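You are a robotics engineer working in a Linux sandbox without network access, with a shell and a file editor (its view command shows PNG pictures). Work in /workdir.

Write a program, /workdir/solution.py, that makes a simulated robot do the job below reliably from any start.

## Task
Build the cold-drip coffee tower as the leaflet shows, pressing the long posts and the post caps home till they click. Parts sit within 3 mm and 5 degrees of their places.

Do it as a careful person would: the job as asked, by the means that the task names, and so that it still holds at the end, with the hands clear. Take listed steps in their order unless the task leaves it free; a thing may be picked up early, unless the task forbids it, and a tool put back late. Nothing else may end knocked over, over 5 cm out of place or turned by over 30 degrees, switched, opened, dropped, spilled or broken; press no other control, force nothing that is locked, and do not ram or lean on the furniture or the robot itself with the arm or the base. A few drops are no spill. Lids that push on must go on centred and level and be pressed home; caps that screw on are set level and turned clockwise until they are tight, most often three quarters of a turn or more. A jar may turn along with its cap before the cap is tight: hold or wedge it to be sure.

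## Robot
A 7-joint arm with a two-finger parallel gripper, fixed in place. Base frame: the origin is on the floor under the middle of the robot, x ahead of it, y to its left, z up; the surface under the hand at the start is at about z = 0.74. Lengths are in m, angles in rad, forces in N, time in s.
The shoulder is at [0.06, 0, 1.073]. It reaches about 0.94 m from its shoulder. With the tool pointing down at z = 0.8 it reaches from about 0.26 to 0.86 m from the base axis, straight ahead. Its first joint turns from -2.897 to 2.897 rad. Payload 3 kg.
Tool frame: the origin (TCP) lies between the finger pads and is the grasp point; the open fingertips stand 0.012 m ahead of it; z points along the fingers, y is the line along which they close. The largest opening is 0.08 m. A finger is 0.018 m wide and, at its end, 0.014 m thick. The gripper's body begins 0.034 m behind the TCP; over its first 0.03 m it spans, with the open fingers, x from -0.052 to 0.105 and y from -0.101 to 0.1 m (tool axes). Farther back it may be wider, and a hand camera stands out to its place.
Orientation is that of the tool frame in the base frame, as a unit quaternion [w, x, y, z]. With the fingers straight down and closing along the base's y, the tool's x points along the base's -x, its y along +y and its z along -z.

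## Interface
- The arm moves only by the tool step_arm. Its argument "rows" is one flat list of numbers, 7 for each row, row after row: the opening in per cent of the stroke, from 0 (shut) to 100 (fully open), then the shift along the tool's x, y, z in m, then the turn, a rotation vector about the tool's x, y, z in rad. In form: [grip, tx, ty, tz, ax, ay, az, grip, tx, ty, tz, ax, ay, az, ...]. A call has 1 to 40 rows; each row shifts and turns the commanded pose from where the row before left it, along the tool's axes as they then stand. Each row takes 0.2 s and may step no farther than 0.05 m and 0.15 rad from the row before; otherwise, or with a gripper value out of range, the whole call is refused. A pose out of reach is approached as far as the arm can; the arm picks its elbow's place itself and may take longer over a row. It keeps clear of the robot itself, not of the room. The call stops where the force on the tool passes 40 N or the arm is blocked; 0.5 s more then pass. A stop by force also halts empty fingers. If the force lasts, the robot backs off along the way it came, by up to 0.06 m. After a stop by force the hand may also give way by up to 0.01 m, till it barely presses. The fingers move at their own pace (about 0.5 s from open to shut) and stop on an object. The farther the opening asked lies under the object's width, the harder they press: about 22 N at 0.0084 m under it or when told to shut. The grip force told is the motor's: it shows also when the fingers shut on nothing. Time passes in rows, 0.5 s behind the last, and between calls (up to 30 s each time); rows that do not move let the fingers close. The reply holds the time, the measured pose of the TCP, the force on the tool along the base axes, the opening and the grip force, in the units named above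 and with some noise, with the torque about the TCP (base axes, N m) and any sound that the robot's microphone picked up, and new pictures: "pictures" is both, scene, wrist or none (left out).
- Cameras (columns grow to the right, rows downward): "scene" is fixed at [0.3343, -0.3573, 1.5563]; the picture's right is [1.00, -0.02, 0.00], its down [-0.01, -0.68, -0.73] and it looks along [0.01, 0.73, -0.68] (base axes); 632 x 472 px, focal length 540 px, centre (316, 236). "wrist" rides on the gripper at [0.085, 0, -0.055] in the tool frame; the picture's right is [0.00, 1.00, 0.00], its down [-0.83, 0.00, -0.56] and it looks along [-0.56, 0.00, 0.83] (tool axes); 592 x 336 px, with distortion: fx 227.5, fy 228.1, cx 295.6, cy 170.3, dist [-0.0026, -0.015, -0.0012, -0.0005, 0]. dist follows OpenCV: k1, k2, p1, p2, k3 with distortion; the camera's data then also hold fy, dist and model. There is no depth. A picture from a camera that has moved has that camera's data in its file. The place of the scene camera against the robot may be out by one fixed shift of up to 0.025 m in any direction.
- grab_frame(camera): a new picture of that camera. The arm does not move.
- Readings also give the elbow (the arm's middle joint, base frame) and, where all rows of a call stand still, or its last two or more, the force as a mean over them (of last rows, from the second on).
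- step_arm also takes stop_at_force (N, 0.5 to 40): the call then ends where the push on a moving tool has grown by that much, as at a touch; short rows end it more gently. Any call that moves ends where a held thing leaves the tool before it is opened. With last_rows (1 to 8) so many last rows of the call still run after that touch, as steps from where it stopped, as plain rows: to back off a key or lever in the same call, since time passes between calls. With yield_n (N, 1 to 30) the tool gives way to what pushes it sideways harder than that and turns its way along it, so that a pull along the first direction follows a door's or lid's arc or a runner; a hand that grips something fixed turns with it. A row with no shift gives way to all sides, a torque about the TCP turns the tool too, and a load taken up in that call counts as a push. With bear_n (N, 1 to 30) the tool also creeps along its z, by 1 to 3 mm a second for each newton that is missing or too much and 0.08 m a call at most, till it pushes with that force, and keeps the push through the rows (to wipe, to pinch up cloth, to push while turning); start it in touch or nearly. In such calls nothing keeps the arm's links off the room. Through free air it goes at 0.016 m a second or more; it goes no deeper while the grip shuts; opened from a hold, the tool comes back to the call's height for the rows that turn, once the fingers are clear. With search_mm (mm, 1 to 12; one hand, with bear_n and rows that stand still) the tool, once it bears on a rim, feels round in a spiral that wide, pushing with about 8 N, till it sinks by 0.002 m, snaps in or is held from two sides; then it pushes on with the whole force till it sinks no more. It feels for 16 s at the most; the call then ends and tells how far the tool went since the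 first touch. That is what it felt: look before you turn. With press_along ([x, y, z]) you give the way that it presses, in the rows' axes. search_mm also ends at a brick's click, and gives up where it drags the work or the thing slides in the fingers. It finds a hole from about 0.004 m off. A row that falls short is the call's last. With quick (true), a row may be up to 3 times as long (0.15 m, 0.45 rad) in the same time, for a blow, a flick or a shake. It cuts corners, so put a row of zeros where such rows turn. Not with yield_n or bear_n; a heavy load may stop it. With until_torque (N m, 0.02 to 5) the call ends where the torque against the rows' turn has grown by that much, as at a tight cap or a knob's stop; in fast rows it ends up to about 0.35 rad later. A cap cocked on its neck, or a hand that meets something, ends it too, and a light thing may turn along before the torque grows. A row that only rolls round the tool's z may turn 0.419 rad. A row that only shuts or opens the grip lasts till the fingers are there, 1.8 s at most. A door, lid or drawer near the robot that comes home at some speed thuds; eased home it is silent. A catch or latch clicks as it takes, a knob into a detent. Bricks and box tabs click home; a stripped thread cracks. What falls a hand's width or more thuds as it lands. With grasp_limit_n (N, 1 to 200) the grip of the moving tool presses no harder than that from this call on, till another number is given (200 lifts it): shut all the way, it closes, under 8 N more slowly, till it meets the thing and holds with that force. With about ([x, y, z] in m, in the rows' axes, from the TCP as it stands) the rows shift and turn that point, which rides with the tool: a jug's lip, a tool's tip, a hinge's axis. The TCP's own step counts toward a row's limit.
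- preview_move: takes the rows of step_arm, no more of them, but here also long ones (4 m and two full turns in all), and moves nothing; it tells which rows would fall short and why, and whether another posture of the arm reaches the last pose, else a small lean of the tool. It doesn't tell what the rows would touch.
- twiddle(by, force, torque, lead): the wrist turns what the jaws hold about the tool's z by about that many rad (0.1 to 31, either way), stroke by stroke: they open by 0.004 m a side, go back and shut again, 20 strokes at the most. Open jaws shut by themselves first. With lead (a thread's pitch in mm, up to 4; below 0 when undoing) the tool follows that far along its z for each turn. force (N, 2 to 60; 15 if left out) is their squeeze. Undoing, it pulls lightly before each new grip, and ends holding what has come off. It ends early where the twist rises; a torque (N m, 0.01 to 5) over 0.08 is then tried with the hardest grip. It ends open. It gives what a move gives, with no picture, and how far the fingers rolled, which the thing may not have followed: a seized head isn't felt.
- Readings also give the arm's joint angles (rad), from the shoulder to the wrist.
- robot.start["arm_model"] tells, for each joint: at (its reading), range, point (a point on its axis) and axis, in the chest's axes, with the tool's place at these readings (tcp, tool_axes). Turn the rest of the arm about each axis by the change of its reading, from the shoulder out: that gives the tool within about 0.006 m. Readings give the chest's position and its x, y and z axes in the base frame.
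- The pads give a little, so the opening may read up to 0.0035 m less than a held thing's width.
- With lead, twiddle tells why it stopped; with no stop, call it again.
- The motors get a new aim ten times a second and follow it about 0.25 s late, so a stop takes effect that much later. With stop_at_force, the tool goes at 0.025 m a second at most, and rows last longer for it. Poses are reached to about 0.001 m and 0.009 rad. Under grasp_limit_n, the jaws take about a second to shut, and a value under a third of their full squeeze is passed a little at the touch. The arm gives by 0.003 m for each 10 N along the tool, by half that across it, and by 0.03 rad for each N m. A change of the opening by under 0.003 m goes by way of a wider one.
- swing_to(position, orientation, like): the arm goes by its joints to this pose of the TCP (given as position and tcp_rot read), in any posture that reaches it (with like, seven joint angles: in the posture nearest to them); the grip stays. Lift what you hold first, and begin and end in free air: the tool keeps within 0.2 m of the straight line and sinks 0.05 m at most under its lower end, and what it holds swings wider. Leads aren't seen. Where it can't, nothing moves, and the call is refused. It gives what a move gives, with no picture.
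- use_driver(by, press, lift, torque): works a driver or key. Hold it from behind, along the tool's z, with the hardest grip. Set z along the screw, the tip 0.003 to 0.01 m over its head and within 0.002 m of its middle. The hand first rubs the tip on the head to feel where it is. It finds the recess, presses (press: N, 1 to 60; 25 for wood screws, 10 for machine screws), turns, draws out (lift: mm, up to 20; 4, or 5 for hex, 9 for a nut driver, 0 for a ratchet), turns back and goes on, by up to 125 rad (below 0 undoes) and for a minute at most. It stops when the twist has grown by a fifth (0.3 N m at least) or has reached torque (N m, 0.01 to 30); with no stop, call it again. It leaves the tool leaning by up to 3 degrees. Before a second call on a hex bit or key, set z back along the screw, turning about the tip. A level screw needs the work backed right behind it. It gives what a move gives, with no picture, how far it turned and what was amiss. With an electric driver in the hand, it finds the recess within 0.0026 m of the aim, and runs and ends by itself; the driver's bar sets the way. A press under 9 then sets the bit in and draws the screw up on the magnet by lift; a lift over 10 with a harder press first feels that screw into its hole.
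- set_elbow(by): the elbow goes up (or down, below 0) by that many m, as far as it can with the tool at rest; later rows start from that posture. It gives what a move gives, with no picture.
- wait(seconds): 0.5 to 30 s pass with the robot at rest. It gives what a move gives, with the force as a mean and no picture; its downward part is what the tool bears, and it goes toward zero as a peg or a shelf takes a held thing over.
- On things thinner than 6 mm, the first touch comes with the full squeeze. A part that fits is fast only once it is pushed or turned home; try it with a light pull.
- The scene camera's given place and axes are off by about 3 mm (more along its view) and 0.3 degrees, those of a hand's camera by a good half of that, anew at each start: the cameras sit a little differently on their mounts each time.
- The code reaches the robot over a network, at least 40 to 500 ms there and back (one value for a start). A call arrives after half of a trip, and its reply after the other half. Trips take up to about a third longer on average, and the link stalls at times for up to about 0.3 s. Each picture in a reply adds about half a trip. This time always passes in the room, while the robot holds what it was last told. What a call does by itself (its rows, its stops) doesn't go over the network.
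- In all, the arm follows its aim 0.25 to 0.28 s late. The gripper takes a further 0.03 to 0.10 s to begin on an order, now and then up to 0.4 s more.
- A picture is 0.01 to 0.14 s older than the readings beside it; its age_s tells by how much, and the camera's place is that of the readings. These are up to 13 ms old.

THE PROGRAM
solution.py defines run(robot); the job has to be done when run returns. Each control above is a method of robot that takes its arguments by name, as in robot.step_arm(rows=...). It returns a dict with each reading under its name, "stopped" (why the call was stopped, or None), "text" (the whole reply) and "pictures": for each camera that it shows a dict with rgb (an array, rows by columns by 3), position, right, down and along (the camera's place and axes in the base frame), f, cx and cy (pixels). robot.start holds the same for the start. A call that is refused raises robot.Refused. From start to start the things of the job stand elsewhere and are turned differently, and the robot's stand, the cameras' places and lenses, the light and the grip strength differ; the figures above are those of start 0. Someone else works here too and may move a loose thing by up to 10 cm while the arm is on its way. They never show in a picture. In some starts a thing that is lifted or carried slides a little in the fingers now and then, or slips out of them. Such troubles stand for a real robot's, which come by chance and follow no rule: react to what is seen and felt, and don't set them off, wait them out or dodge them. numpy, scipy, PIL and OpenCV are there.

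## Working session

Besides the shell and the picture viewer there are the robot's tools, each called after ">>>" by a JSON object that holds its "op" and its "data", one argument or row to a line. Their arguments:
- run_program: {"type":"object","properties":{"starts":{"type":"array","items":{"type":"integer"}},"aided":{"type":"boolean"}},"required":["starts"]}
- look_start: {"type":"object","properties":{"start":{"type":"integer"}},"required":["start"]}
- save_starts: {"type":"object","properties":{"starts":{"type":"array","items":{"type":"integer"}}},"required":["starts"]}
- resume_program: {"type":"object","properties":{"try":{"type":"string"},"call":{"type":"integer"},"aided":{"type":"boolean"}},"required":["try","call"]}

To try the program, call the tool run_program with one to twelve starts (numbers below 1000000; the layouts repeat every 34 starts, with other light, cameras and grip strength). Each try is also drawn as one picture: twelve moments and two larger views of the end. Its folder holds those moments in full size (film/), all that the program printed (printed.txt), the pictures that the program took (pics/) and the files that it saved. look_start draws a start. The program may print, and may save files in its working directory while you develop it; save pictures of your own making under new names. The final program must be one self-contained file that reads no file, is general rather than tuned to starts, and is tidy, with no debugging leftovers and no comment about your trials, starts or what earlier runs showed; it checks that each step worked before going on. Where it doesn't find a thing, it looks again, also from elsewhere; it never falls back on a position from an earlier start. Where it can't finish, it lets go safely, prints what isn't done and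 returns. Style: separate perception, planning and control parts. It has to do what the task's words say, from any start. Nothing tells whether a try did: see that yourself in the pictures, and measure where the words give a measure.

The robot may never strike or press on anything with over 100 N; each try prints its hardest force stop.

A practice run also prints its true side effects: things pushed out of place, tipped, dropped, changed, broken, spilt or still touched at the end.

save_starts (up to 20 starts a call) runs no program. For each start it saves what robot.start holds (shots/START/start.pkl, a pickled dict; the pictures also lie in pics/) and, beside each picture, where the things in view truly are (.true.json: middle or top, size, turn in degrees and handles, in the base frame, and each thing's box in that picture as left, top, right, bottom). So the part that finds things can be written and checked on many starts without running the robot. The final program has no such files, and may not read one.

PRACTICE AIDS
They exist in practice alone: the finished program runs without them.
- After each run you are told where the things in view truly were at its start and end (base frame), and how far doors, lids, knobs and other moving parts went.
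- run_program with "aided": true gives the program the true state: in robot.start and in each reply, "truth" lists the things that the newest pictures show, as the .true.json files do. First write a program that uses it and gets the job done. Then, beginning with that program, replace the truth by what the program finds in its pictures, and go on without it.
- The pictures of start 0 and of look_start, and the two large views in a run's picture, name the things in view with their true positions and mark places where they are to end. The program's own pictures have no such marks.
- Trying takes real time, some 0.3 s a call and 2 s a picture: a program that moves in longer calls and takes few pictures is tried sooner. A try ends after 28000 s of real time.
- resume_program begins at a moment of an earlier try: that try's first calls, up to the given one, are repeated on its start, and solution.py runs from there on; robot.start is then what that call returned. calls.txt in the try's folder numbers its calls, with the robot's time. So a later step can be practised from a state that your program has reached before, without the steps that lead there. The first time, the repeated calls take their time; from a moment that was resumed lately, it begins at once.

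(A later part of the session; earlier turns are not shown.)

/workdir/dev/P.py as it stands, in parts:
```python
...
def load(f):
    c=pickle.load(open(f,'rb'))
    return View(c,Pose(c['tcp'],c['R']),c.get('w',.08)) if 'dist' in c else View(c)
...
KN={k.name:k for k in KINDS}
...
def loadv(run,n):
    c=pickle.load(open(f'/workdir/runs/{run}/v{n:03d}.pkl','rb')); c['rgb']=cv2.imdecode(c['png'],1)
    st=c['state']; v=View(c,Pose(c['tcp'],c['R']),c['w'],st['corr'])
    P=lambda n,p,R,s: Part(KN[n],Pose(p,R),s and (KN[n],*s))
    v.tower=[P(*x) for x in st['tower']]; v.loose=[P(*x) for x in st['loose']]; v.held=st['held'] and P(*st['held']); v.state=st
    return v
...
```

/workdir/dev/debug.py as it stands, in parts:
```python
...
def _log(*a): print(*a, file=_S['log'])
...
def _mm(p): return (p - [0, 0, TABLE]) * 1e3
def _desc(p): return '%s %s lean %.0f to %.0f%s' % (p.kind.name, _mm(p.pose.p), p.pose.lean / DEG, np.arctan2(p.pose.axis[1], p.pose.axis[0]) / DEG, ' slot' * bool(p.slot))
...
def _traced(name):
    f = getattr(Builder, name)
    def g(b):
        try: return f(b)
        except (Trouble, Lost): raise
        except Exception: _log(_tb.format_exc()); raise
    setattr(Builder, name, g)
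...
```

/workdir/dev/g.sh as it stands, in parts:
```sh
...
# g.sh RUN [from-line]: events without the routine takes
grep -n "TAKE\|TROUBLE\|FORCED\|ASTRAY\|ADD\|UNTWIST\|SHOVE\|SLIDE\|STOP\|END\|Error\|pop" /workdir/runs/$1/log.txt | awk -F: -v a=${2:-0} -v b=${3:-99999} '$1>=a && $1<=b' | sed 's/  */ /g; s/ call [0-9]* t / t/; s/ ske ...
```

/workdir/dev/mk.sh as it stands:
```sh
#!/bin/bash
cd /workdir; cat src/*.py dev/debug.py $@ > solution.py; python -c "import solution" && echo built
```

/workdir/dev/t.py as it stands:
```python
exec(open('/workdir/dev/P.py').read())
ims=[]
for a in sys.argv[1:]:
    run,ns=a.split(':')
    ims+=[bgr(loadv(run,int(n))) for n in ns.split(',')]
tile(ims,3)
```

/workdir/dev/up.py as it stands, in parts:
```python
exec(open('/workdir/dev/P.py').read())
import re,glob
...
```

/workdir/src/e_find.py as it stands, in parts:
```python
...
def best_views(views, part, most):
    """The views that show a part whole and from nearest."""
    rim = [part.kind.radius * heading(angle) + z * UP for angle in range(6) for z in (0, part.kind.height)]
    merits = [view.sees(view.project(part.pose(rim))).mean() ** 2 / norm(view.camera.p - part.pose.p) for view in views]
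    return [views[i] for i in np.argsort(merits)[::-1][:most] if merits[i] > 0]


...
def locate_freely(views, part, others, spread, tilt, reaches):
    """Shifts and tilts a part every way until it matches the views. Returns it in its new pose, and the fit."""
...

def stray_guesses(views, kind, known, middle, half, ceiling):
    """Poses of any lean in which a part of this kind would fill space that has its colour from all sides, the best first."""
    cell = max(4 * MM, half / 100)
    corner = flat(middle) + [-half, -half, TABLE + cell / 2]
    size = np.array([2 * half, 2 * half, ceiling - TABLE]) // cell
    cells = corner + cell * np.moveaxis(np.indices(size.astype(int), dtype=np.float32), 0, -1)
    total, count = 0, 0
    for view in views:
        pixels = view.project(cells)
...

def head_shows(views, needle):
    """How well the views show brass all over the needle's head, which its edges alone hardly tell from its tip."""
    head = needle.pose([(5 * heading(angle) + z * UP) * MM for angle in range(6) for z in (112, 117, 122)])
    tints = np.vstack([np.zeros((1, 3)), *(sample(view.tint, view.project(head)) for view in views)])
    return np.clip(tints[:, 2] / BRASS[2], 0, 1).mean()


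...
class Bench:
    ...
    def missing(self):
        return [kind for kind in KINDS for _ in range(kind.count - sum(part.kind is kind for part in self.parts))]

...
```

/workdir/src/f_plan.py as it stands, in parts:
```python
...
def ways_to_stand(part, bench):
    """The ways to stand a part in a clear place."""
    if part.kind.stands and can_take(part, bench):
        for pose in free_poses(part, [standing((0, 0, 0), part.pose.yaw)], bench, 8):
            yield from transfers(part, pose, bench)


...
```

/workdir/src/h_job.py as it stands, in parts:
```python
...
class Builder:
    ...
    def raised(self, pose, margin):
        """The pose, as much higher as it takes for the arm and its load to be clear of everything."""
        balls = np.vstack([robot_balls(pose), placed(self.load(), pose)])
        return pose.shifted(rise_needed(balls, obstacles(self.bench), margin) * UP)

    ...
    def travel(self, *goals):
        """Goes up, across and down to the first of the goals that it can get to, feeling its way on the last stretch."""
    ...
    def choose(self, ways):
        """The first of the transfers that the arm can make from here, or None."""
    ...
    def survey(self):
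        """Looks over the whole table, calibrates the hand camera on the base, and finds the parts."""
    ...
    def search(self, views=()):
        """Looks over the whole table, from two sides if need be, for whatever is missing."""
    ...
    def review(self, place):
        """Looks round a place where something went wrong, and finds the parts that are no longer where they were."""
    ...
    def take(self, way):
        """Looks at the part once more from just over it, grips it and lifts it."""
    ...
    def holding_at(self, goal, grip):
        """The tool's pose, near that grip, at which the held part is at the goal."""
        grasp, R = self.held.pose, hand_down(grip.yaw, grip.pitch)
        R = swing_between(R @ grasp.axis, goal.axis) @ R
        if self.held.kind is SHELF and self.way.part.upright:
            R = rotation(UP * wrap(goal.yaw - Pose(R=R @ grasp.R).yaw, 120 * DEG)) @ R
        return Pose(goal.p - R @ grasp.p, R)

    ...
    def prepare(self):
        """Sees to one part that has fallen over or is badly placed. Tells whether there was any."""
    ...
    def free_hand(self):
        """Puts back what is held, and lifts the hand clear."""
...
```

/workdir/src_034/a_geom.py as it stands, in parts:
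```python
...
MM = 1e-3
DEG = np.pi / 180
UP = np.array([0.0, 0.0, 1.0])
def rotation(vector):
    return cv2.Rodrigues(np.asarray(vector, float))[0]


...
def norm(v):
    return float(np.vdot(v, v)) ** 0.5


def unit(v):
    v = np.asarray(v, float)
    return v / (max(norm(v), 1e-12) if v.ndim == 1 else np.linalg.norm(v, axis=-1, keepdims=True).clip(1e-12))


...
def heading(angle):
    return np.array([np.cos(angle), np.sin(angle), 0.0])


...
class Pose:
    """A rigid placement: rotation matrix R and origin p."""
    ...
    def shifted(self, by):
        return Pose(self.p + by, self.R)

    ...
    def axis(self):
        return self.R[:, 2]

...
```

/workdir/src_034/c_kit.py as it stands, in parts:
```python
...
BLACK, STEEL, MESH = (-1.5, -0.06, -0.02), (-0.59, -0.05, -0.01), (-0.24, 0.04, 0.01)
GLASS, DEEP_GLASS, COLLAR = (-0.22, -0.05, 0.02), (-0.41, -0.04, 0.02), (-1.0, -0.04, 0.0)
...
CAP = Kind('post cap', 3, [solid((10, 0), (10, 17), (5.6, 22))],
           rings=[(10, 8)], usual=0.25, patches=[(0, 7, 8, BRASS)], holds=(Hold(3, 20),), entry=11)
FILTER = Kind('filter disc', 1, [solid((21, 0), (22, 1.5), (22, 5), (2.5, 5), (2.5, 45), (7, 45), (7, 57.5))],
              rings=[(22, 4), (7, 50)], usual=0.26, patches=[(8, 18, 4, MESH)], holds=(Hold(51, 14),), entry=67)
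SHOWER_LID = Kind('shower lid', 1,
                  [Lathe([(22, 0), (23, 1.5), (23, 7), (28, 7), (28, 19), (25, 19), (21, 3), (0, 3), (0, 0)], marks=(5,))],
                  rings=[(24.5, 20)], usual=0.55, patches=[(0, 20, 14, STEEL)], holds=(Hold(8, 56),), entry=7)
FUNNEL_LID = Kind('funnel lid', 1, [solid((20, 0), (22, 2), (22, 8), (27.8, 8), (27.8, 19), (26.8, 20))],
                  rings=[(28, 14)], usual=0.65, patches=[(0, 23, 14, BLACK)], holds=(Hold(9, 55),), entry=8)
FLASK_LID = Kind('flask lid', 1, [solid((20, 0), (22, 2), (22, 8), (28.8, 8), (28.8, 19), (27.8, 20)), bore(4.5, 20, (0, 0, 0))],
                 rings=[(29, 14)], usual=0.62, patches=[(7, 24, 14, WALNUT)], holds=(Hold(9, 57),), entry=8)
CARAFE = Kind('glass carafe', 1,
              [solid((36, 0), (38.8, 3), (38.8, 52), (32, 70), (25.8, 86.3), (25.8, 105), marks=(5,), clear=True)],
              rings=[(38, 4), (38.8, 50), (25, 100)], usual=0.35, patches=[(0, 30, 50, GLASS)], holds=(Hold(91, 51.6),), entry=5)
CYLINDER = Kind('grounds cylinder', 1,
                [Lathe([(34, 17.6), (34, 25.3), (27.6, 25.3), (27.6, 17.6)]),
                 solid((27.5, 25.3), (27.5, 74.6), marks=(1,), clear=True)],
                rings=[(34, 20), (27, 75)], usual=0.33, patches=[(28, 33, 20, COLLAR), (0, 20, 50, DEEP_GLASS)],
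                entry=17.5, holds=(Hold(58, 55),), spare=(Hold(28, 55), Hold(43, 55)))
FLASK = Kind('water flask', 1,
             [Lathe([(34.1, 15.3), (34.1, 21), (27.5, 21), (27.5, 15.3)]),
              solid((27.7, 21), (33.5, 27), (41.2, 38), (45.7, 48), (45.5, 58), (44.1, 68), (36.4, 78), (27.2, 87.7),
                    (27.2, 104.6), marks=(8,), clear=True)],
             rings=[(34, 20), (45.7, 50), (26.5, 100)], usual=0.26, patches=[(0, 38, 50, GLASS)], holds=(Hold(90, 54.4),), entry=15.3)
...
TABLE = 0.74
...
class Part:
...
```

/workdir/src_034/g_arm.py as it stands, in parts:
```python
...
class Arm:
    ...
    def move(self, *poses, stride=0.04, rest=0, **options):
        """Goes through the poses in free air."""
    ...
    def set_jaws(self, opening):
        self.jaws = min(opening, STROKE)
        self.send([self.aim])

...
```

View /workdir/view/a.png

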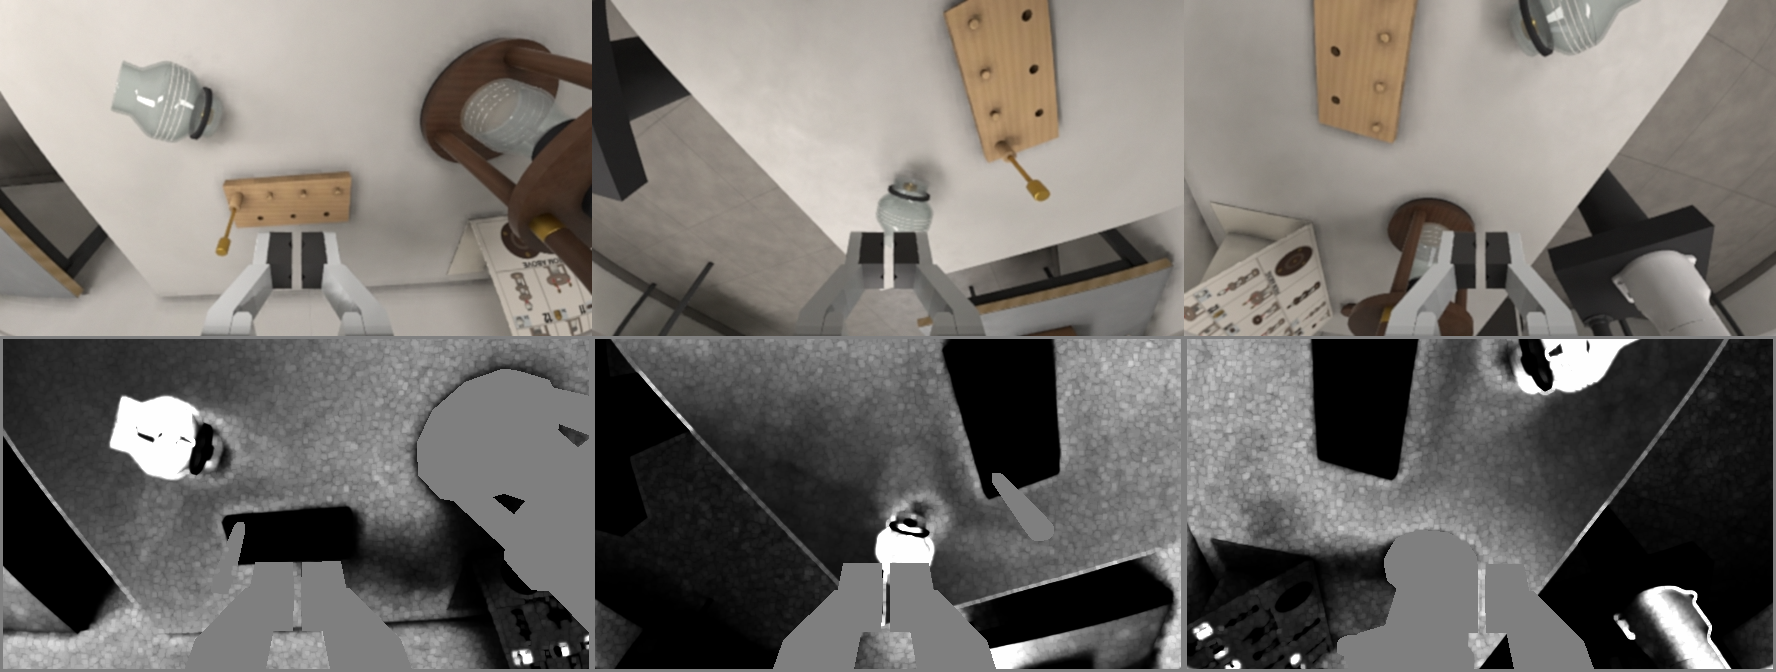

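```bash
cd /workdir; python - <<'E'
import glob,re,collections
rows=[]; nr=0
for f in sorted(glob.glob('runs/02[5-9]*/log.txt')+glob.glob('runs/03*/log.txt')):
    T=open(f).read()
    if 'FORCED' in T: continue
    nr+=1; L=T.split('\n'); kind=None
    for i,l in enumerate(L):
        m=re.match(r'TAKE (.*?) call',l)
        if m: kind=m.group(1); take=l
        if 'TROUBLE' in l and 'slipped' in l:
            z=re.search(r"position: \[([^\]]*)\]",L[i-1]); z=float(z.group(1).split(',')[2])-.74 if z else -1
            res='?'
            for k in L[i+1:i+40]:
                if k.startswith('TAKE') or k.startswith('END'): break
                m=re.search(r'ASTRAY '+kind+r'.*-> (None|.* lean (\d+))',k)
                if m: res=m.group(2) or 'None'
            rows.append((kind,f.split('/')[1].replace('_start',':'),'%.0f'%(z*1e3),res))
print(nr,len(rows))
D=collections.defaultdict(list)
for r in rows: D[r[0]].append('%s z%s>%s'%r[1:])
for k in D: print(k,len(D[k]),', '.join(D[k]))
E
```

```text
50 17
short post 4 025:1 z-1000>?, 027:59 z363>None, 035:102 z170>0, 035:106 z168>0
long post 8 025:9 z-1000>?, 027:42 z401>None, 027:47 z402>None, 030:73 z218>None, 033:85 z224>None, 035:106 z216>95, 035:111 z219>105, 035:111 z237>100
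valve needle 2 034:89 z158>0, 035:101 z157>0
glass carafe 1 035:104 z268>0
water flask 1 035:108 z312>None
funnel lid 1 035:111 z171>0
```

```bash
cd /workdir; cat > dev/fl.py <<'E'
exec(open('/workdir/dev/P.py').read())
import time
src=open('/workdir/src/e_find.py').read(); s=src[src.index('def stray_guesses'):src.index('def head_shows')]
exec(s.replace('< 90','< 900').replace('< 40','< 400'))
run='035_start108'
for ns,half,mid in (((86,87,88),.25,[.5958,.1985,1]),(range(89,113),.7,[.424,.388,1])):
  V=[loadv(run,n) for n in ns]; v=V[-1]; known=v.tower+v.loose
  for extra in ([],[(28,33,18,COLLAR)],[(28,33,18,BLACK)]):
    FLASK.patches=FLASK.patches[:1]+extra
    t=time.time(); G=stray_guesses(V,FLASK,known,np.array(mid),half,1.17); t1=time.time()
    ax=unit(np.array([.09,-.9,.42])); out=[]
    for i,g in enumerate(G):
        if g.axis@ax>np.cos(.5) and norm(g(UP*.052)-[.67,.063,.786])<.03:
            p=Part(FLASK,g); q,f=locate_freely(best_views(V,p,3),p,known,8*MM,.15,(10,6,3,2)); out.append('%d:%.2f/%.0fmm>%.2f'%(i,np.arccos(g.axis@ax),norm(g(UP*.052)-[.67,.063,.786])*1e3,f.support))
    print(len(G),'%.1f s, %.3f each'%(t1-t,(time.time()-t1)/max(len(out),1)),*out)
E
OMP_NUM_THREADS=1 python dev/fl.py
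```

```text
742 7.0 s, 0.073 each 158:0.47/18mm>0.40 184:0.37/18mm>0.34 189:0.45/15mm>0.39 191:0.31/14mm>0.39 200:0.24/18mm>0.42 207:0.45/23mm>0.39 214:0.19/23mm>0.41 217:0.22/15mm>0.41 223:0.49/20mm>0.34 227:0.04/23mm>0.47 229:0.42/18mm>0.38 236:0.36/19mm>0.36 237:0.26/13mm>0.37 239:0.26/18mm>0.40 247:0.42/15mm>0.37 285:0.45/26mm>0.32 444:0.26/26mm>0.37 449:0.45/21mm>0.33 482:0.45/26mm>0.34 501:0.36/26mm>0.37 511:0.22/28mm>0.35 519:0.19/27mm>0.42 526:0.04/26mm>0.34 530:0.49/27mm>0.30 539:0.42/25mm>0.28 554:0.47/28mm>0.30 581:0.42/29mm>0.36 592:0.47/28mm>0.39 625:0.31/30mm>0.30 648:0.24/28mm>0.34 656:0.37/28mm>0.33 675:0.26/29mm>0.25 676:0.42/28mm>0.32 705:0.31/28mm>0.32 715:0.04/28mm>0.26
735 6.1 s, 0.095 each 72:0.45/7mm>0.36 104:0.24/9mm>0.71 119:0.45/9mm>0.48 124:0.47/10mm>0.37 141:0.22/11mm>0.45 166:0.26/11mm>0.43 169:0.19/7mm>0.67 175:0.37/14mm>0.42 177:0.42/8mm>0.41 180:0.04/10mm>0.54 184:0.36/8mm>0.34 189:0.31/7mm>0.48 200:0.49/9mm>0.42 214:0.26/2mm>0.63 241:0.42/10mm>0.38 297:0.26/25mm>0.39 334:0.22/25mm>0.36 373:0.37/21mm>0.34 381:0.47/27mm>0.40 402:0.45/25mm>0.34 414:0.26/26mm>0.53 417:0.49/25mm>0.33 425:0.24/25mm>0.36 442:0.31/24mm>0.41 448:0.45/25mm>0.33 449:0.22/25mm>0.41 464:0.42/26mm>0.28 469:0.36/25mm>0.34 489:0.04/25mm>0.36 491:0.42/27mm>0.37 512:0.47/30mm>0.33 516:0.19/26mm>0.43 528:0.04/28mm>0.41 633:0.42/25mm>0.25 651:0.45/25mm>0.33 693:0.36/25mm>0.23 707:0.19/25mm>0.38
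745 6.3 s, 0.071 each 155:0.45/15mm>0.39 180:0.22/15mm>0.41 181:0.45/15mm>0.37 182:0.47/17mm>0.33 198:0.31/14mm>0.39 205:0.19/15mm>0.37 206:0.26/13mm>0.37 212:0.37/14mm>0.39 216:0.36/12mm>0.36 220:0.42/12mm>0.37 221:0.24/14mm>0.40 230:0.49/20mm>0.34 235:0.42/14mm>0.39 253:0.04/14mm>0.45 258:0.26/11mm>0.41 318:0.47/28mm>0.41 320:0.45/30mm>0.29 478:0.22/16mm>0.48 496:0.45/23mm>0.38 542:0.47/20mm>0.39 549:0.31/22mm>0.39 556:0.45/20mm>0.34 573:0.26/26mm>0.37 579:0.36/26mm>0.37 609:0.19/28mm>0.35 613:0.42/25mm>0.33 630:0.24/24mm>0.33 638:0.26/26mm>0.36 672:0.42/28mm>0.36 699:0.31/28mm>0.32
756 22.7 s, 0.091 each 129:0.24/12mm>0.43 155:0.31/12mm>0.41 177:0.49/20mm>0.31 181:0.47/12mm>0.42 186:0.36/20mm>0.34 188:0.45/12mm>0.42 190:0.22/23mm>0.35 210:0.45/23mm>0.35 212:0.19/14mm>0.44 219:0.42/28mm>0.30 220:0.37/12mm>0.40 221:0.26/23mm>0.35 234:0.42/12mm>0.36 238:0.26/12mm>0.44 317:0.04/19mm>0.37
756 20.9 s, 0.085 each 102:0.24/12mm>0.43 121:0.47/12mm>0.42 130:0.22/18mm>0.45 134:0.19/14mm>0.44 166:0.49/16mm>0.37 176:0.31/12mm>0.41 189:0.45/15mm>0.45 234:0.26/18mm>0.41 235:0.36/14mm>0.42 267:0.42/19mm>0.34 270:0.45/7mm>0.48 297:0.37/12mm>0.40 353:0.42/12mm>0.36 382:0.26/12mm>0.44 414:0.04/7mm>0.81
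750 19.0 s, 0.002 each
```

```bash
cd /workdir; cat > dev/juggle.py <<'E'

# ---- drop each standing kind over a free place, then find and right it (development only)
import os as _os, re as _rx
_start = int((_rx.findall(r'start(\d+)', _os.getcwd()) or [0])[-1])
def _truths(b, name):
    return [np.array(t['centre']) for t in b.arm.reply.get('truth', []) if t['name'] == name]
def _juggle(b):
    rng = np.random.default_rng(_start); arm, B = b.arm, b.bench
    b.survey()
    for kind in [KINDS_J[i] for i in rng.permutation(len(KINDS_J))]:
        place = None
        try:
            part = next((p for p in B.loose if p.kind is kind and p.upright), None)
            way = part and b.choose(ways_to_stand(part, B))
            if not way: _log('  JUGGLE no way', kind.name); continue
            b.take(way)
            h, tilt = rng.uniform(.08, .22), rng.uniform(8, 30) * DEG
            at = b.raised(b.holding_at(way.goal, way.put).shifted(h * UP), .03); b.travel(at)
            ax = heading(rng.uniform(0, 6.28)); at = Pose(at.p, rotation(ax * tilt) @ at.R); arm.move(at, rest=2)
            arm.set_jaws(way.take.width + .016); b.held = None; place = way.goal.p
            arm.move(Pose(at.p + .03 * UP, rotation(-ax * tilt) @ at.R), rest=8)
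            _log('  FORCED DROP', kind.name, 'h %.0f tilt %.0f at' % (h * 1e3, tilt / DEG), _mm(place))
        except Trouble as t:
            place = arm.tool.p
            if isinstance(t, Dropped): b.held = None
        tries = 0
        for _ in range(7):
            try:
                if place is not None:
                    b.free_hand(); b.review(place); place = None
                    _log('  JUGGLE state', [_desc(p) for p in B.loose if p.kind is kind], 'missing', [k.name for k in B.missing()])
                if not RIGHT_J or all(p.upright for p in B.loose if p.kind is kind) or not b.prepare(): break
            except Trouble as t:
                place = t.place if t.place is not None else arm.tool.p; tries += 1
                if isinstance(t, Dropped): b.held = None
                else: B.shunned += [arm.tool, *b.way.path[:1]]
                if tries > 2: break
        b.free_hand()
        _log('  JUGGLE end', kind.name, 'LOST' if kind in B.missing() else 'ok' if all(p.upright for p in B.loose if p.kind is kind) else 'FALLEN')
        for k in B.missing(): k.count -= 1
KINDS_J, RIGHT_J = [FLASK, CARAFE, CYLINDER, FILTER, SHOWER_LID, FUNNEL_LID, FLASK_LID, CAP], True
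Builder.build = _juggle
_traced('build')
Builder.report = lambda b: None
E
dev/mk.sh dev/juggle.py
```

```text
built
```

>>> {"op": "run_program", "data": {
  "starts": [0,1,3,6],
  "aided": true
}}

```text
start 0: the program ran to its end; ended at 1391 s after 454 calls; force stops 0; side effects: drip cap2 on the floor; drip chamber on the floor; drip carafe broken; picture: runs/036_start0/film.png
truly, at the start (base frame, m): tower base middle [0.413, 0.434, 0.751], turned -43.0 degrees; short post middle [0.544, 0.336, 0.822], turned -32.0 degrees; short post middle [0.591, 0.306, 0.822], turned -32.0 degrees; short post middle [0.639, 0.276, 0.822], turned -32.0 degrees; round shelf middle [0.289, 0.687, 0.746], turned -44.0 degrees; round shelf middle [-0.057, 0.729, 0.746], turned 21.0 degrees; glass carafe middle [0.512, 0.233, 0.792], turned 8.0 degrees; funnel lid middle [0.278, 0.376, 0.75], turned 48.0 degrees; grounds cylinder middle [0.467, 0.107, 0.777], turned 148.0 degrees; filter disc middle [0.129, 0.574, 0.769], turned -62.0 degrees; shower lid middle [0.042, 0.499, 0.749], turned -53.0 degrees; water flask middle [0.643, 0.104, 0.792], turned 35.0 degrees; flask lid middle [0.2, 0.827, 0.75], turned 119.0 degrees; valve needle middle [0.683, 0.247, 0.807], turned -32.0 degrees; long post middle [0.589, 0.373, 0.839], turned -32.0 degrees; post cap middle [0.222, 0.403, 0.751], turned 125.0 degrees
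truly, at the end (base frame, m): tower base middle [0.413, 0.434, 0.751], turned -43.0 degrees; short post middle [0.544, 0.336, 0.822], turned -32.0 degrees; short post middle [0.591, 0.306, 0.822], turned -32.0 degrees; short post middle [0.639, 0.276, 0.822], turned -32.0 degrees; round shelf middle [0.289, 0.687, 0.746], turned -44.0 degrees; round shelf middle [-0.057, 0.729, 0.746], turned 21.0 degrees; funnel lid middle [0.116, 0.648, 0.753], turned 10.0 degrees; grounds cylinder middle [0.216, 0.394, 0.032], turned -128.0 degrees; filter disc middle [0.081, 0.686, 0.754], turned 103.0 degrees; shower lid middle [0.156, 0.527, 0.749], turned -44.0 degrees; water flask middle [0.404, 0.233, 0.792], turned 111.0 degrees; flask lid middle [-0.029, 0.635, 0.758], turned 73.0 degrees; valve needle middle [0.683, 0.247, 0.807], turned -32.0 degrees; long post middle [0.589, 0.373, 0.839], turned -32.0 degrees; post cap middle [0.229, 0.398, 0.751], turned 123.0 degrees; long post middle [0.64, 0.341, 0.839], turned -32.0 degrees

start 1: the program ran to its end; ended at 1085 s after 311 calls; force stops 0; side effects: none; picture: runs/036_start1/film.png
truly, at the start (base frame, m): tower base middle [0.37, 0.499, 0.751], turned 149.0 degrees; short post middle [0.526, 0.299, 0.822], turned -6.0 degrees; short post middle [0.581, 0.293, 0.822], turned -6.0 degrees; short post middle [0.637, 0.287, 0.822], turned -6.0 degrees; round shelf middle [0.219, 0.679, 0.746], turned -42.0 degrees; round shelf middle [-0.066, 0.718, 0.746], turned -133.0 degrees; glass carafe middle [0.311, 0.264, 0.792], turned 44.0 degrees; funnel lid middle [0.177, 0.394, 0.75], turned 175.0 degrees; grounds cylinder middle [0.436, 0.229, 0.777], turned -66.0 degrees; filter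 disc middle [0.164, 0.532, 0.769], turned -115.0 degrees; shower lid middle [0.061, 0.59, 0.749], turned 150.0 degrees; water flask middle [0.561, 0.073, 0.792], turned -162.0 degrees; flask lid middle [0.058, 0.795, 0.75], turned 57.0 degrees; valve needle middle [0.69, 0.282, 0.807], turned -6.0 degrees; long post middle [0.549, 0.353, 0.839], turned -6.0 degrees; post cap middle [0.382, 0.296, 0.751], turned 160.0 degrees
truly, at the end (base frame, m): tower base middle [0.37, 0.499, 0.751], turned 149.0 degrees; short post middle [0.526, 0.299, 0.822], turned -6.0 degrees; short post middle [0.581, 0.293, 0.822], turned -6.0 degrees; short post middle [0.637, 0.287, 0.822], turned -6.0 degrees; round shelf middle [0.219, 0.679, 0.746], turned -42.0 degrees; round shelf middle [-0.066, 0.718, 0.746], turned -133.0 degrees; glass carafe middle [0.107, 0.489, 0.792], turned -70.0 degrees; grounds cylinder middle [0.039, 0.564, 0.777], turned 0.0 degrees; filter disc middle [0.613, 0.244, 0.769], turned 106.0 degrees; shower lid middle [-0.062, 0.585, 0.749], turned 156.0 degrees; flask lid middle [0.424, 0.204, 0.75], turned -174.0 degrees; valve needle middle [0.69, 0.282, 0.807], turned -6.0 degrees; long post middle [0.549, 0.353, 0.839], turned -6.0 degrees; post cap middle [0.381, 0.296, 0.751], turned 161.0 degrees; long post middle [0.609, 0.347, 0.839], turned -6.0 degrees; long post middle [0.669, 0.34, 0.839], turned -6.0 degrees

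start 3: the program ran to its end; ended at 1265 s after 350 calls; force stops 0; side effects: drip carafe is still touched; picture: runs/036_start3/film.png
truly, at the start (base frame, m): tower base middle [0.545, 0.415, 0.751], turned -72.0 degrees; short post middle [0.666, 0.289, 0.822], turned -58.0 degrees; short post middle [0.696, 0.242, 0.822], turned -58.0 degrees; short post middle [0.726, 0.195, 0.822], turned -58.0 degrees; round shelf middle [0.359, 0.564, 0.746], turned -52.0 degrees; round shelf middle [0.047, 0.62, 0.746], turned 59.0 degrees; glass carafe middle [0.408, 0.181, 0.792], turned -82.0 degrees; funnel lid middle [0.298, 0.415, 0.75], turned 43.0 degrees; grounds cylinder middle [0.538, 0.04, 0.777], turned 117.0 degrees; filter disc middle [0.242, 0.347, 0.769], turned 136.0 degrees; shower lid middle [0.15, 0.481, 0.749], turned -51.0 degrees; water flask middle [0.685, -0.059, 0.792], turned -99.0 degrees; flask lid middle [0.256, 0.758, 0.75], turned 61.0 degrees; valve needle middle [0.754, 0.149, 0.807], turned -58.0 degrees; long post middle [0.723, 0.304, 0.839], turned -58.0 degrees; post cap middle [0.367, 0.389, 0.751], turned 119.0 degrees
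truly, at the end (base frame, m): tower base middle [0.545, 0.415, 0.751], turned -72.0 degrees; short post middle [0.666, 0.289, 0.822], turned -58.0 degrees; short post middle [0.696, 0.242, 0.822], turned -58.0 degrees; short post middle [0.726, 0.195, 0.822], turned -58.0 degrees; round shelf middle [0.359, 0.564, 0.746], turned -52.0 degrees; round shelf middle [0.047, 0.62, 0.746], turned 59.0 degrees; funnel lid middle [0.663, 0.083, 0.75], turned -58.0 degrees; grounds cylinder middle [0.626, -0.005, 0.777], turned 56.0 degrees; filter disc middle [0.592, 0.077, 0.769], turned 45.0 degrees; shower lid middle [0.516, 0.052, 0.749], turned -171.0 degrees; water flask middle [0.402, 0.279, 0.792], turned -39.0 degrees; flask lid middle [0.601, 0.147, 0.75], turned 21.0 degrees; valve needle middle [0.754, 0.149, 0.807], turned -58.0 degrees; long post middle [0.723, 0.304, 0.839], turned -58.0 degrees; post cap middle [0.367, 0.389, 0.751], turned 119.0 degrees; long post middle [0.755, 0.253, 0.839], turned -58.0 degrees

start 6: the program ran to its end; ended at 1259 s after 392 calls; force stops 1, the hardest at 40 N; side effects: none; picture: runs/036_start6/film.png
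truly, at the start (base frame, m): tower base middle [0.424, 0.388, 0.751], turned 134.0 degrees; short post middle [0.649, 0.327, 0.822], turned -46.0 degrees; short post middle [0.688, 0.286, 0.822], turned -46.0 degrees; short post middle [0.727, 0.246, 0.822], turned -46.0 degrees; round shelf middle [0.294, 0.547, 0.746], turned -43.0 degrees; round shelf middle [0.045, 0.642, 0.746], turned -3.0 degrees; glass carafe middle [0.487, 0.194, 0.792], turned 63.0 degrees; funnel lid middle [0.241, 0.334, 0.75], turned -134.0 degrees; grounds cylinder middle [0.525, 0.01, 0.777], turned -64.0 degrees; filter disc middle [0.198, 0.716, 0.769], turned -133.0 degrees; shower lid middle [0.14, 0.41, 0.749], turned -56.0 degrees; water flask middle [0.691, 0.094, 0.792], turned -150.0 degrees; flask lid middle [0.248, 0.777, 0.75], turned -83.0 degrees; valve needle middle [0.764, 0.208, 0.807], turned -46.0 degrees; long post middle [0.702, 0.353, 0.839], turned -46.0 degrees; post cap middle [0.186, 0.47, 0.751], turned 68.0 degrees
truly, at the end (base frame, m): tower base middle [0.424, 0.388, 0.751], turned 134.0 degrees; short post middle [0.649, 0.327, 0.822], turned -46.0 degrees; short post middle [0.688, 0.287, 0.822], turned -46.0 degrees; short post middle [0.727, 0.246, 0.822], turned -46.0 degrees; round shelf middle [0.294, 0.548, 0.746], turned -43.0 degrees; round shelf middle [0.045, 0.642, 0.746], turned -3.0 degrees; glass carafe middle [0.465, 0.219, 0.778], turned -57.0 degrees; funnel lid middle [0.629, 0.217, 0.75], turned -83.0 degrees; grounds cylinder middle [0.565, 0.122, 0.777], turned -26.0 degrees; filter disc middle [0.138, 0.788, 0.769], turned -134.0 degrees; shower lid middle [0.626, 0.108, 0.749], turned -123.0 degrees; water flask middle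 [0.633, -0.063, 0.786], turned 20.0 degrees; flask lid middle [0.737, -0.014, 0.75], turned 28.0 degrees; valve needle middle [0.764, 0.208, 0.807], turned -46.0 degrees; long post middle [0.702, 0.353, 0.839], turned -46.0 degrees; post cap middle [0.163, 0.454, 0.751], turned 71.0 degrees
```

```bash
cd /workdir; for s in 0 1 3 6; do echo "== $s"; grep "FORCED\|JUGGLE [en]\|TROUBLE\|ASTRAY\|Error\|TAKE.* lean [1-9][0-9]* pitch" runs/036_start$s/log.txt | sed 's/  */ /g; s/views \[\([0-9]*\).*\] -> \(None\|[a-z]* [a-z]*\)/v\1 \2/; s/ call [0-9]* t [0-9]*//; s/TROUBLE (.the /!! /' | awk '!/ASTRAY.*None/ || !seen[$2$3]++' | cut -c1-140; done
```

```text
== 0
 FORCED DROP grounds cylinder h 194 tilt 28 at [147. 473. 0.]
 ASTRAY grounds cylinder v22 None
 JUGGLE end grounds cylinder LOST
 FORCED DROP shower lid h 182 tilt 20 at [131. 473. 0.]
 ASTRAY shower lid v54 shower lid [155.5 527.3 0. ] lean 0 to 0
 JUGGLE end shower lid ok
 FORCED DROP filter disc h 194 tilt 8 at [ 51. 585. 0.]
 ASTRAY filter disc v59 None
 JUGGLE end filter disc LOST
 FORCED DROP flask lid h 85 tilt 24 at [ 67. 601. 0.]
 ASTRAY flask lid v88 flask lid [-82.4 665.7 -12.1] lean 36 to 59
 ASTRAY flask lid v91 flask lid [-84. 666.7 -14.2] lean 36 to 63
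 JUGGLE end flask lid FALLEN
 FORCED DROP funnel lid h 201 tilt 20 at [531. 137. 0.]
 ASTRAY funnel lid v102 funnel lid [510. 129.3 0. ] lean 0 to 0
 JUGGLE end funnel lid ok
 FORCED DROP water flask h 139 tilt 9 at [595. 169. 0.]
 ASTRAY water flask v110 water flask [590. 172.1 0. ] lean 0 to 0
 JUGGLE end water flask ok
 FORCED DROP glass carafe h 174 tilt 22 at [595. 73. 0.]
 ASTRAY glass carafe v115 None
 ASTRAY post cap v115 post cap [589.4 173.8 14.8] lean 178 to -60
 ASTRAY post cap v118 post cap [588.3 171.8 17.2] lean 176 to 29
 JUGGLE end glass carafe LOST
 FORCED DROP post cap h 134 tilt 30 at [131. 441. 0.]
 ASTRAY post cap v150 post cap [ 94.4 500.8 7.5] lean 80 to 124
TAKE post cap at [ 94.4 500.8 7.5] lean 80 pitch -8->-18 turn 37->101 hold 3 skew 0 cost 3.9 goal [158. 441. 10.] lean 90
 ASTRAY post cap v156 post cap [149.1 443.3 21.2] lean 142 to -16
 ASTRAY post cap v159 post cap [143.4 441.3 9.5] lean 85 to -2
 JUGGLE end post cap FALLEN
== 1
 FORCED DROP funnel lid h 139 tilt 26 at [617. 185. 0.]
 ASTRAY funnel lid v25 funnel lid [612.5 176.2 0. ] lean 0 to 0
 JUGGLE end funnel lid ok
 FORCED DROP water flask h 157 tilt 9 at [505. 89. 0.]
 ASTRAY water flask v33 water flask [517.8 89.1 0. ] lean 0 to 0
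 JUGGLE end water flask ok
 FORCED DROP glass carafe h 155 tilt 15 at [ 89. 489. 0.]
 ASTRAY filter disc v41 filter disc [193.5 556.2 0. ] lean 0 to 0
 ASTRAY glass carafe v38 glass carafe [177.7 433. 38.9] lean 90 to 14
 ASTRAY glass carafe v44 glass carafe [177.5 433.2 38.3] lean 89 to 14
TAKE glass carafe at [177.5 433.2 38.3] lean 89 pitch -37->52 turn -50->53 hold 91 skew 0 cost 16.2 goal [105. 489. 0.] lean 0
 ASTRAY glass carafe v53 glass carafe [108.6 487.3 0. ] lean 0 to 0
 JUGGLE end glass carafe ok
 FORCED DROP shower lid h 122 tilt 18 at [ 9. 585. 0.]
 ASTRAY shower lid v61 shower lid [ 12.3 583.4 0. ] lean 0 to 0
 JUGGLE end shower lid ok
 FORCED DROP grounds cylinder h 136 tilt 12 at [105. 585. 0.]
 ASTRAY grounds cylinder v69 grounds cylinder [ 40. 564.4 0. ] lean 0 to 0
 ASTRAY shower lid v72 shower lid [-62.2 586.7 0. ] lean 0 to 0
 JUGGLE end grounds cylinder ok
 FORCED DROP flask lid h 185 tilt 14 at [425. 217. 0.]
 ASTRAY flask lid v80 flask lid [425.3 205. 0. ] lean 0 to 0
 JUGGLE end flask lid ok
 FORCED DROP filter disc h 217 tilt 29 at [537. 217. 0.]
 ASTRAY filter disc v88 filter disc [614.6 244.4 0. ] lean 0 to 0
 JUGGLE end filter disc ok
 FORCED DROP post cap h 156 tilt 14 at [553. 217. 0.]
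 ASTRAY post cap v93 post cap [405.6 293.5 9.8] lean 91 to 43
 ASTRAY post cap v96 post cap [405.5 293.1 10.2] lean 89 to 42
TAKE post cap at [405.5 293.1 10.2] lean 89 pitch 5->6 turn 182->6 hold 3 skew 0 cost 18.7 goal [546.5 222.5 10. ] lean 90
 ASTRAY post cap v105 post cap [543.9 220.7 10.5] lean 91 to -153
 JUGGLE end post cap FALLEN
== 3
 FORCED DROP flask lid h 141 tilt 19 at [617. 137. 0.]
 ASTRAY flask lid v25 flask lid [601.3 146.3 0. ] lean 0 to 0
 JUGGLE end flask lid ok
 FORCED DROP post cap h 183 tilt 11 at [201. 569. 0.]
 ASTRAY post cap v30 post cap [139.1 469.2 24.9] lean 138 to -76
 ASTRAY post cap v33 post cap [138.7 469.6 27.7] lean 134 to -72
TAKE post cap at [138.7 469.6 27.7] lean 134 pitch 2->-42 turn -21->14 hold 3 skew -48 cost 30.9 goal [201. 580. 10.] lean 90
 !! fingers did not get hold of the post cap',) call 99
 ASTRAY shower lid v37 shower lid [143.2 476. 0. ] lean 0 to 0
 ASTRAY shower lid v40 shower lid [143.3 476.4 0. ] lean 0 to 0
 ASTRAY post cap v37 post cap [138.2 455.5 15.8] lean 65 to 88
 ASTRAY post cap v43 post cap [136.9 470.2 27. ] lean 135 to -72
TAKE post cap at [136.9 470.2 27. ] lean 135 pitch 15->-30 turn -20->74 hold 3 skew -48 cost 45.1 goal [191.5 558.5 10. ] lean 90
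 !! fingers did not get hold of the post cap',) call 129
 ASTRAY shower lid v47 shower lid [141.7 476.2 -3.6] lean 7 to 106
 ASTRAY shower lid v50 shower lid [141.5 477.3 0. ] lean 0 to 0
 ASTRAY post cap v47 post cap [136.1 470.6 26.5] lean 137 to -70
 ASTRAY post cap v53 post cap [135.4 470.5 27.3] lean 137 to -70
TAKE post cap at [135.4 470.5 27.3] lean 137 pitch 17->-30 turn -19->74 hold 3 skew -48 cost 58.5 goal [191.5 558.5 10. ] lean 90
 !! fingers did not get hold of the post cap',) call 158
 JUGGLE end post cap FALLEN
 FORCED DROP grounds cylinder h 152 tilt 17 at [601. 41. 0.]
 ASTRAY grounds cylinder v62 grounds cylinder [623. 0.5 0. ] lean 0 to 0
 JUGGLE end grounds cylinder ok
 FORCED DROP glass carafe h 183 tilt 29 at [537. 73. 0.]
 ASTRAY glass carafe v67 None
 JUGGLE end glass carafe LOST
 FORCED DROP shower lid h 171 tilt 23 at [537. 57. 0.]
 ASTRAY shower lid v99 shower lid [516.1 51.6 0. ] lean 0 to 0
 JUGGLE end shower lid ok
 FORCED DROP funnel lid h 80 tilt 29 at [681. 89. 0.]
 ASTRAY funnel lid v107 funnel lid [662.5 82.7 0. ] lean 0 to 0
 JUGGLE end funnel lid ok
 FORCED DROP filter disc h 124 tilt 28 at [585. 73. 0.]
 ASTRAY filter disc v115 filter disc [592.2 75.9 3.2] lean 0 to 0
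 JUGGLE end filter disc ok
 FORCED DROP water flask h 146 tilt 25 at [409. 233. 0.]
 ASTRAY water flask v123 water flask [402.8 278.9 0. ] lean 0 to 0
 JUGGLE end water flask ok
== 6
 FORCED DROP grounds cylinder h 126 tilt 23 at [563. 93. 0.]
 ASTRAY grounds cylinder v25 grounds cylinder [532. 130.3 0. ] lean 0 to 0
 JUGGLE end grounds cylinder ok
 FORCED DROP funnel lid h 87 tilt 27 at [627. 205. 0.]
 ASTRAY funnel lid v33 funnel lid [630.6 217. 0. ] lean 0 to 0
 JUGGLE end funnel lid ok
 !! filter disc is not where it was',) call 95
 ASTRAY filter disc v40 filter disc [139.2 787.8 0. ] lean 0 to 0
 JUGGLE end filter disc ok
 FORCED DROP post cap h 217 tilt 26 at [115. 509. 0.]
 ASTRAY post cap v45 post cap [193.6 526.7 6.1] lean 0 to 0
 ASTRAY post cap v48 post cap [195.2 527.8 4.7] lean 0 to 0
 JUGGLE end post cap ok
 FORCED DROP water flask h 87 tilt 13 at [627. 77. 0.]
 ASTRAY water flask v53 None
 JUGGLE end water flask LOST
 FORCED DROP shower lid h 141 tilt 22 at [627. 77. 0.]
 ASTRAY shower lid v85 shower lid [597.8 111.6 0. ] lean 0 to 0
 JUGGLE end shower lid ok
 FORCED DROP glass carafe h 106 tilt 19 at [115. 509. 0.]
 ASTRAY post cap v93 post cap [164.5 454.2 0. ] lean 0 to 0
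 ASTRAY glass carafe v90 glass carafe [198.1 483.4 39. ] lean 90 to -69
 ASTRAY glass carafe v96 glass carafe [198. 483.4 38.6] lean 90 to -69
 ASTRAY post cap v90 post cap [190.4 497.1 10.1] lean 93 to 85
 ASTRAY post cap v99 post cap [190.8 497.2 9.8] lean 89 to 85
TAKE glass carafe at [198. 483.4 38.6] lean 90 pitch 26->26 turn 46->181 hold 91 skew 0 cost 21.4 goal [421.5 194.7 38.8] lean 90
 ASTRAY glass carafe v105 glass carafe [419.3 193.9 38.7] lean 90 to 33
 ASTRAY glass carafe v108 glass carafe [419.2 194.1 39.1] lean 90 to 33
TAKE post cap at [190.8 497.2 9.8] lean 89 pitch -5->-6 turn -27->128 hold 3 skew -36 cost 16.9 goal [140.5 530.5 10. ] lean 90
 !! fingers did not get hold of the post cap',) call 303
 ASTRAY post cap v115 post cap [189.7 497.9 8.8] lean 88 to 81
TAKE glass carafe at [419.2 194.1 39.1] lean 90 pitch -30->60 turn 3->55 hold 91 skew 0 cost 18.2 goal [659. -19. 0.] lean 0
 !! arm was stopped (stopped in row 16: the force on the tool passed its limit at 40 N (the readings are from after the stop); the commanded
 ASTRAY grounds cylinder v124 grounds cylinder [566.1 122.5 0. ] lean 0 to 0
 ASTRAY shower lid v127 shower lid [626.2 110.4 0. ] lean 0 to 0
TAKE post cap at [189.7 497.9 8.8] lean 88 pitch 4->6 turn 150->-52 hold 3 skew -36 cost 18.1 goal [140.5 530.5 10. ] lean 90
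 !! fingers did not get hold of the post cap',) call 361
 JUGGLE end glass carafe FALLEN
 FORCED DROP flask lid h 156 tilt 10 at [659. -19. 0.]
 ASTRAY flask lid v136 flask lid [737.8 -13. 0. ] lean 0 to 0
 JUGGLE end flask lid ok
```

```bash
cd /workdir; python dev/t.py 036_start0:59,60,61,88,91,93 036_start6:53,54,55
```

```text
(no output)
```

View /workdir/view/a.png

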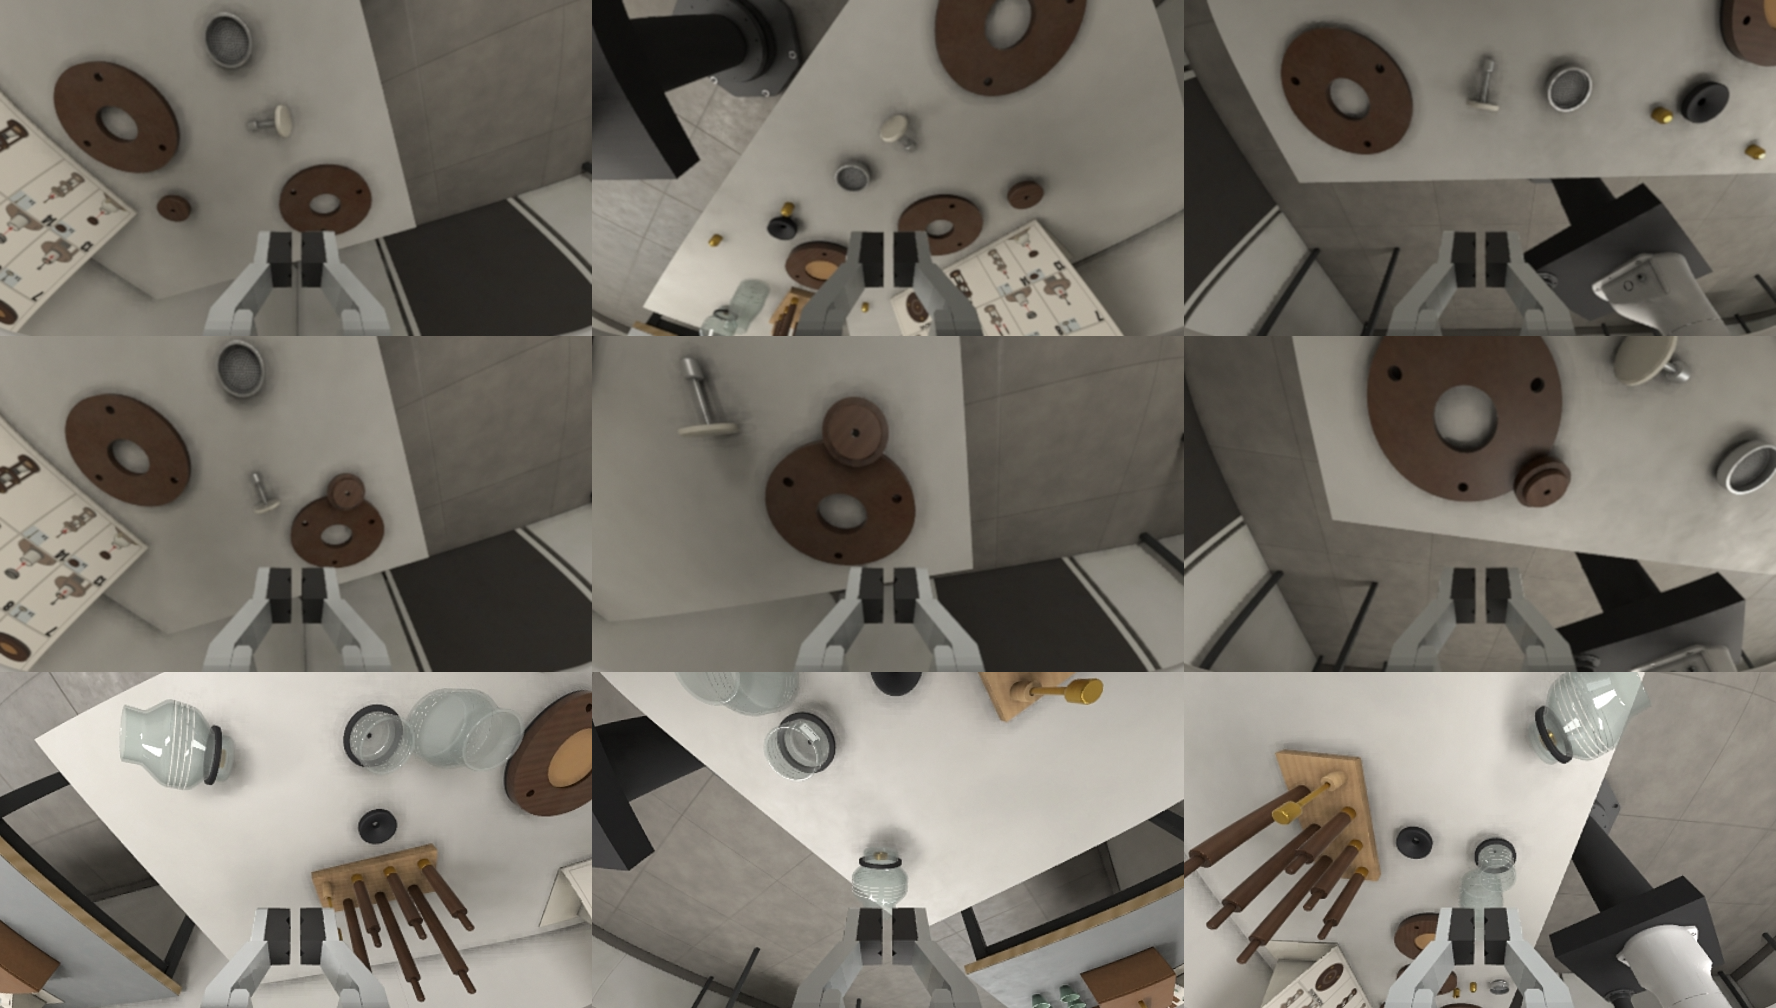

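```bash
cd /workdir; cat > dev/mkcases.py <<'E'
exec(open('/workdir/dev/P.py').read())
import re,glob
cases=[]
for f in sorted(glob.glob('runs/03*/log.txt')+glob.glob('runs/02[89]*/log.txt')):
    run=f.split('/')[1]; L=open(f).read().splitlines(); place=None; views=None
    for i,l in enumerate(L):
        m=re.match(r'  CHECK views \[([^\]]+)\] at \[([^\]]*)\]',l)
        if m: views=[int(x) for x in m.group(1).split(',')]; place=np.array(m.group(2).split(),float)*MM
        m=re.match(r'  ASTRAY (.*?) views \[([^\]]*)\] -> (None|.*? \[([^\]]*)\] lean (\d+) to (-?\d+))',l)
        if m and [int(x) for x in m.group(2).split(',')]==views:
            k=m.group(1); last=None
            for q in L[i:i+14]:
                if q.startswith('TAKE') or 'FORCED' in q: break
                mm=re.match(r'  ASTRAY '+k+r' views .* -> .*? \[([^\]]*)\] lean (\d+) to (-?\d+)',q)
                if mm: last=mm
            want=None
            if last:
                lean,to=float(last.group(2))*DEG,float(last.group(3))*DEG; ax=np.sin(lean)*heading(to)+np.cos(lean)*UP
                want=(np.array(last.group(1).split(),float)*MM+TABLE*UP+ax*KN[k].height/2,ax)
            v=pickle.load(open(f'runs/{run}/v{views[0]:03d}.pkl','rb'))
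            tr=[np.array(t['centre']) for n in views for t in pickle.load(open(f'runs/{run}/v{n:03d}.pkl','rb'))['truth'] or [] if t['name']==k]
            cases.append(dict(run=run,views=views,place=place,kind=k,want=want,first=m.group(3)!='None',truth=tr))
pickle.dump(cases,open('dev/cases.pkl','wb'))
import collections
print(len(cases),collections.Counter((c['kind'],c['want'] is not None) for c in cases))
for c in cases:
    if c['want'] is None or not c['first']: print(c['run'],c['views'][0],c['kind'],c['want'] and (c['want'][0]*1e3,c['want'][1]),c['place']*1e3,[t*1e3 for t in c['truth'][:1]])
E
OMP_NUM_THREADS=1 python dev/mkcases.py | cut -c1-200
```

```text
84 Counter({('long post', True): 31, ('short post', True): 17, ('post cap', True): 10, ('long post', False): 7, ('glass carafe', True): 5, ('valve needle', True): 4, ('water flask', False): 2, ('glass
029_start71 60 long post None [494.6 459.  229.7] [array([582., 668.,  10.])]
029_start71 87 long post None [133.8 717.5 317.7] [array([582., 668.,  10.])]
029_start71 114 long post None [133.2 718.6 318.8] [array([582., 668.,  10.])]
029_start71 141 long post None [136.7 719.1 319.7] [array([582., 668.,  10.])]
029_start72 38 long post None [474.8 270.7 219. ] [array([438., 379., 844.])]
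030_start73 29 long post None [573.3 418.5 218.4] []
032_start81 40 long post (array([ 190.67, -692.79,  764.24]), array([-0.72,  0.65, -0.22])) [ 455.3 -521.9  214. ] []
033_start83 138 valve needle None [481.2 285.5 363.5] []
033_start84 151 post cap (array([630.1 , 666.6 , 749.99]), array([0.  , 1.  , 0.02])) [546.  571.9 378.8] []
033_start85 26 long post None [513.5 484.5 223.6] []
033_start86 157 short post (array([360.74, 123.52, 750.7 ]), array([-0.12,  0.99,  0.  ])) [538.3 197.6   9. ] []
035_start108 86 water flask None [595.8 198.5 312.1] []
036_start0 22 grounds cylinder None [147. 473.   0.] [array([216., 394.,  32.])]
036_start0 59 filter disc None [ 51. 585.   0.] [array([ 86., 610., 755.])]
036_start0 115 glass carafe None [595.  73.   0.] [array([ -7430.,   8962., -60001.])]
036_start3 67 glass carafe None [537.  73.   0.] [array([194., -44., 102.])]
036_start6 53 water flask None [627.  77.   0.] [array([635., -64., 786.])]
```

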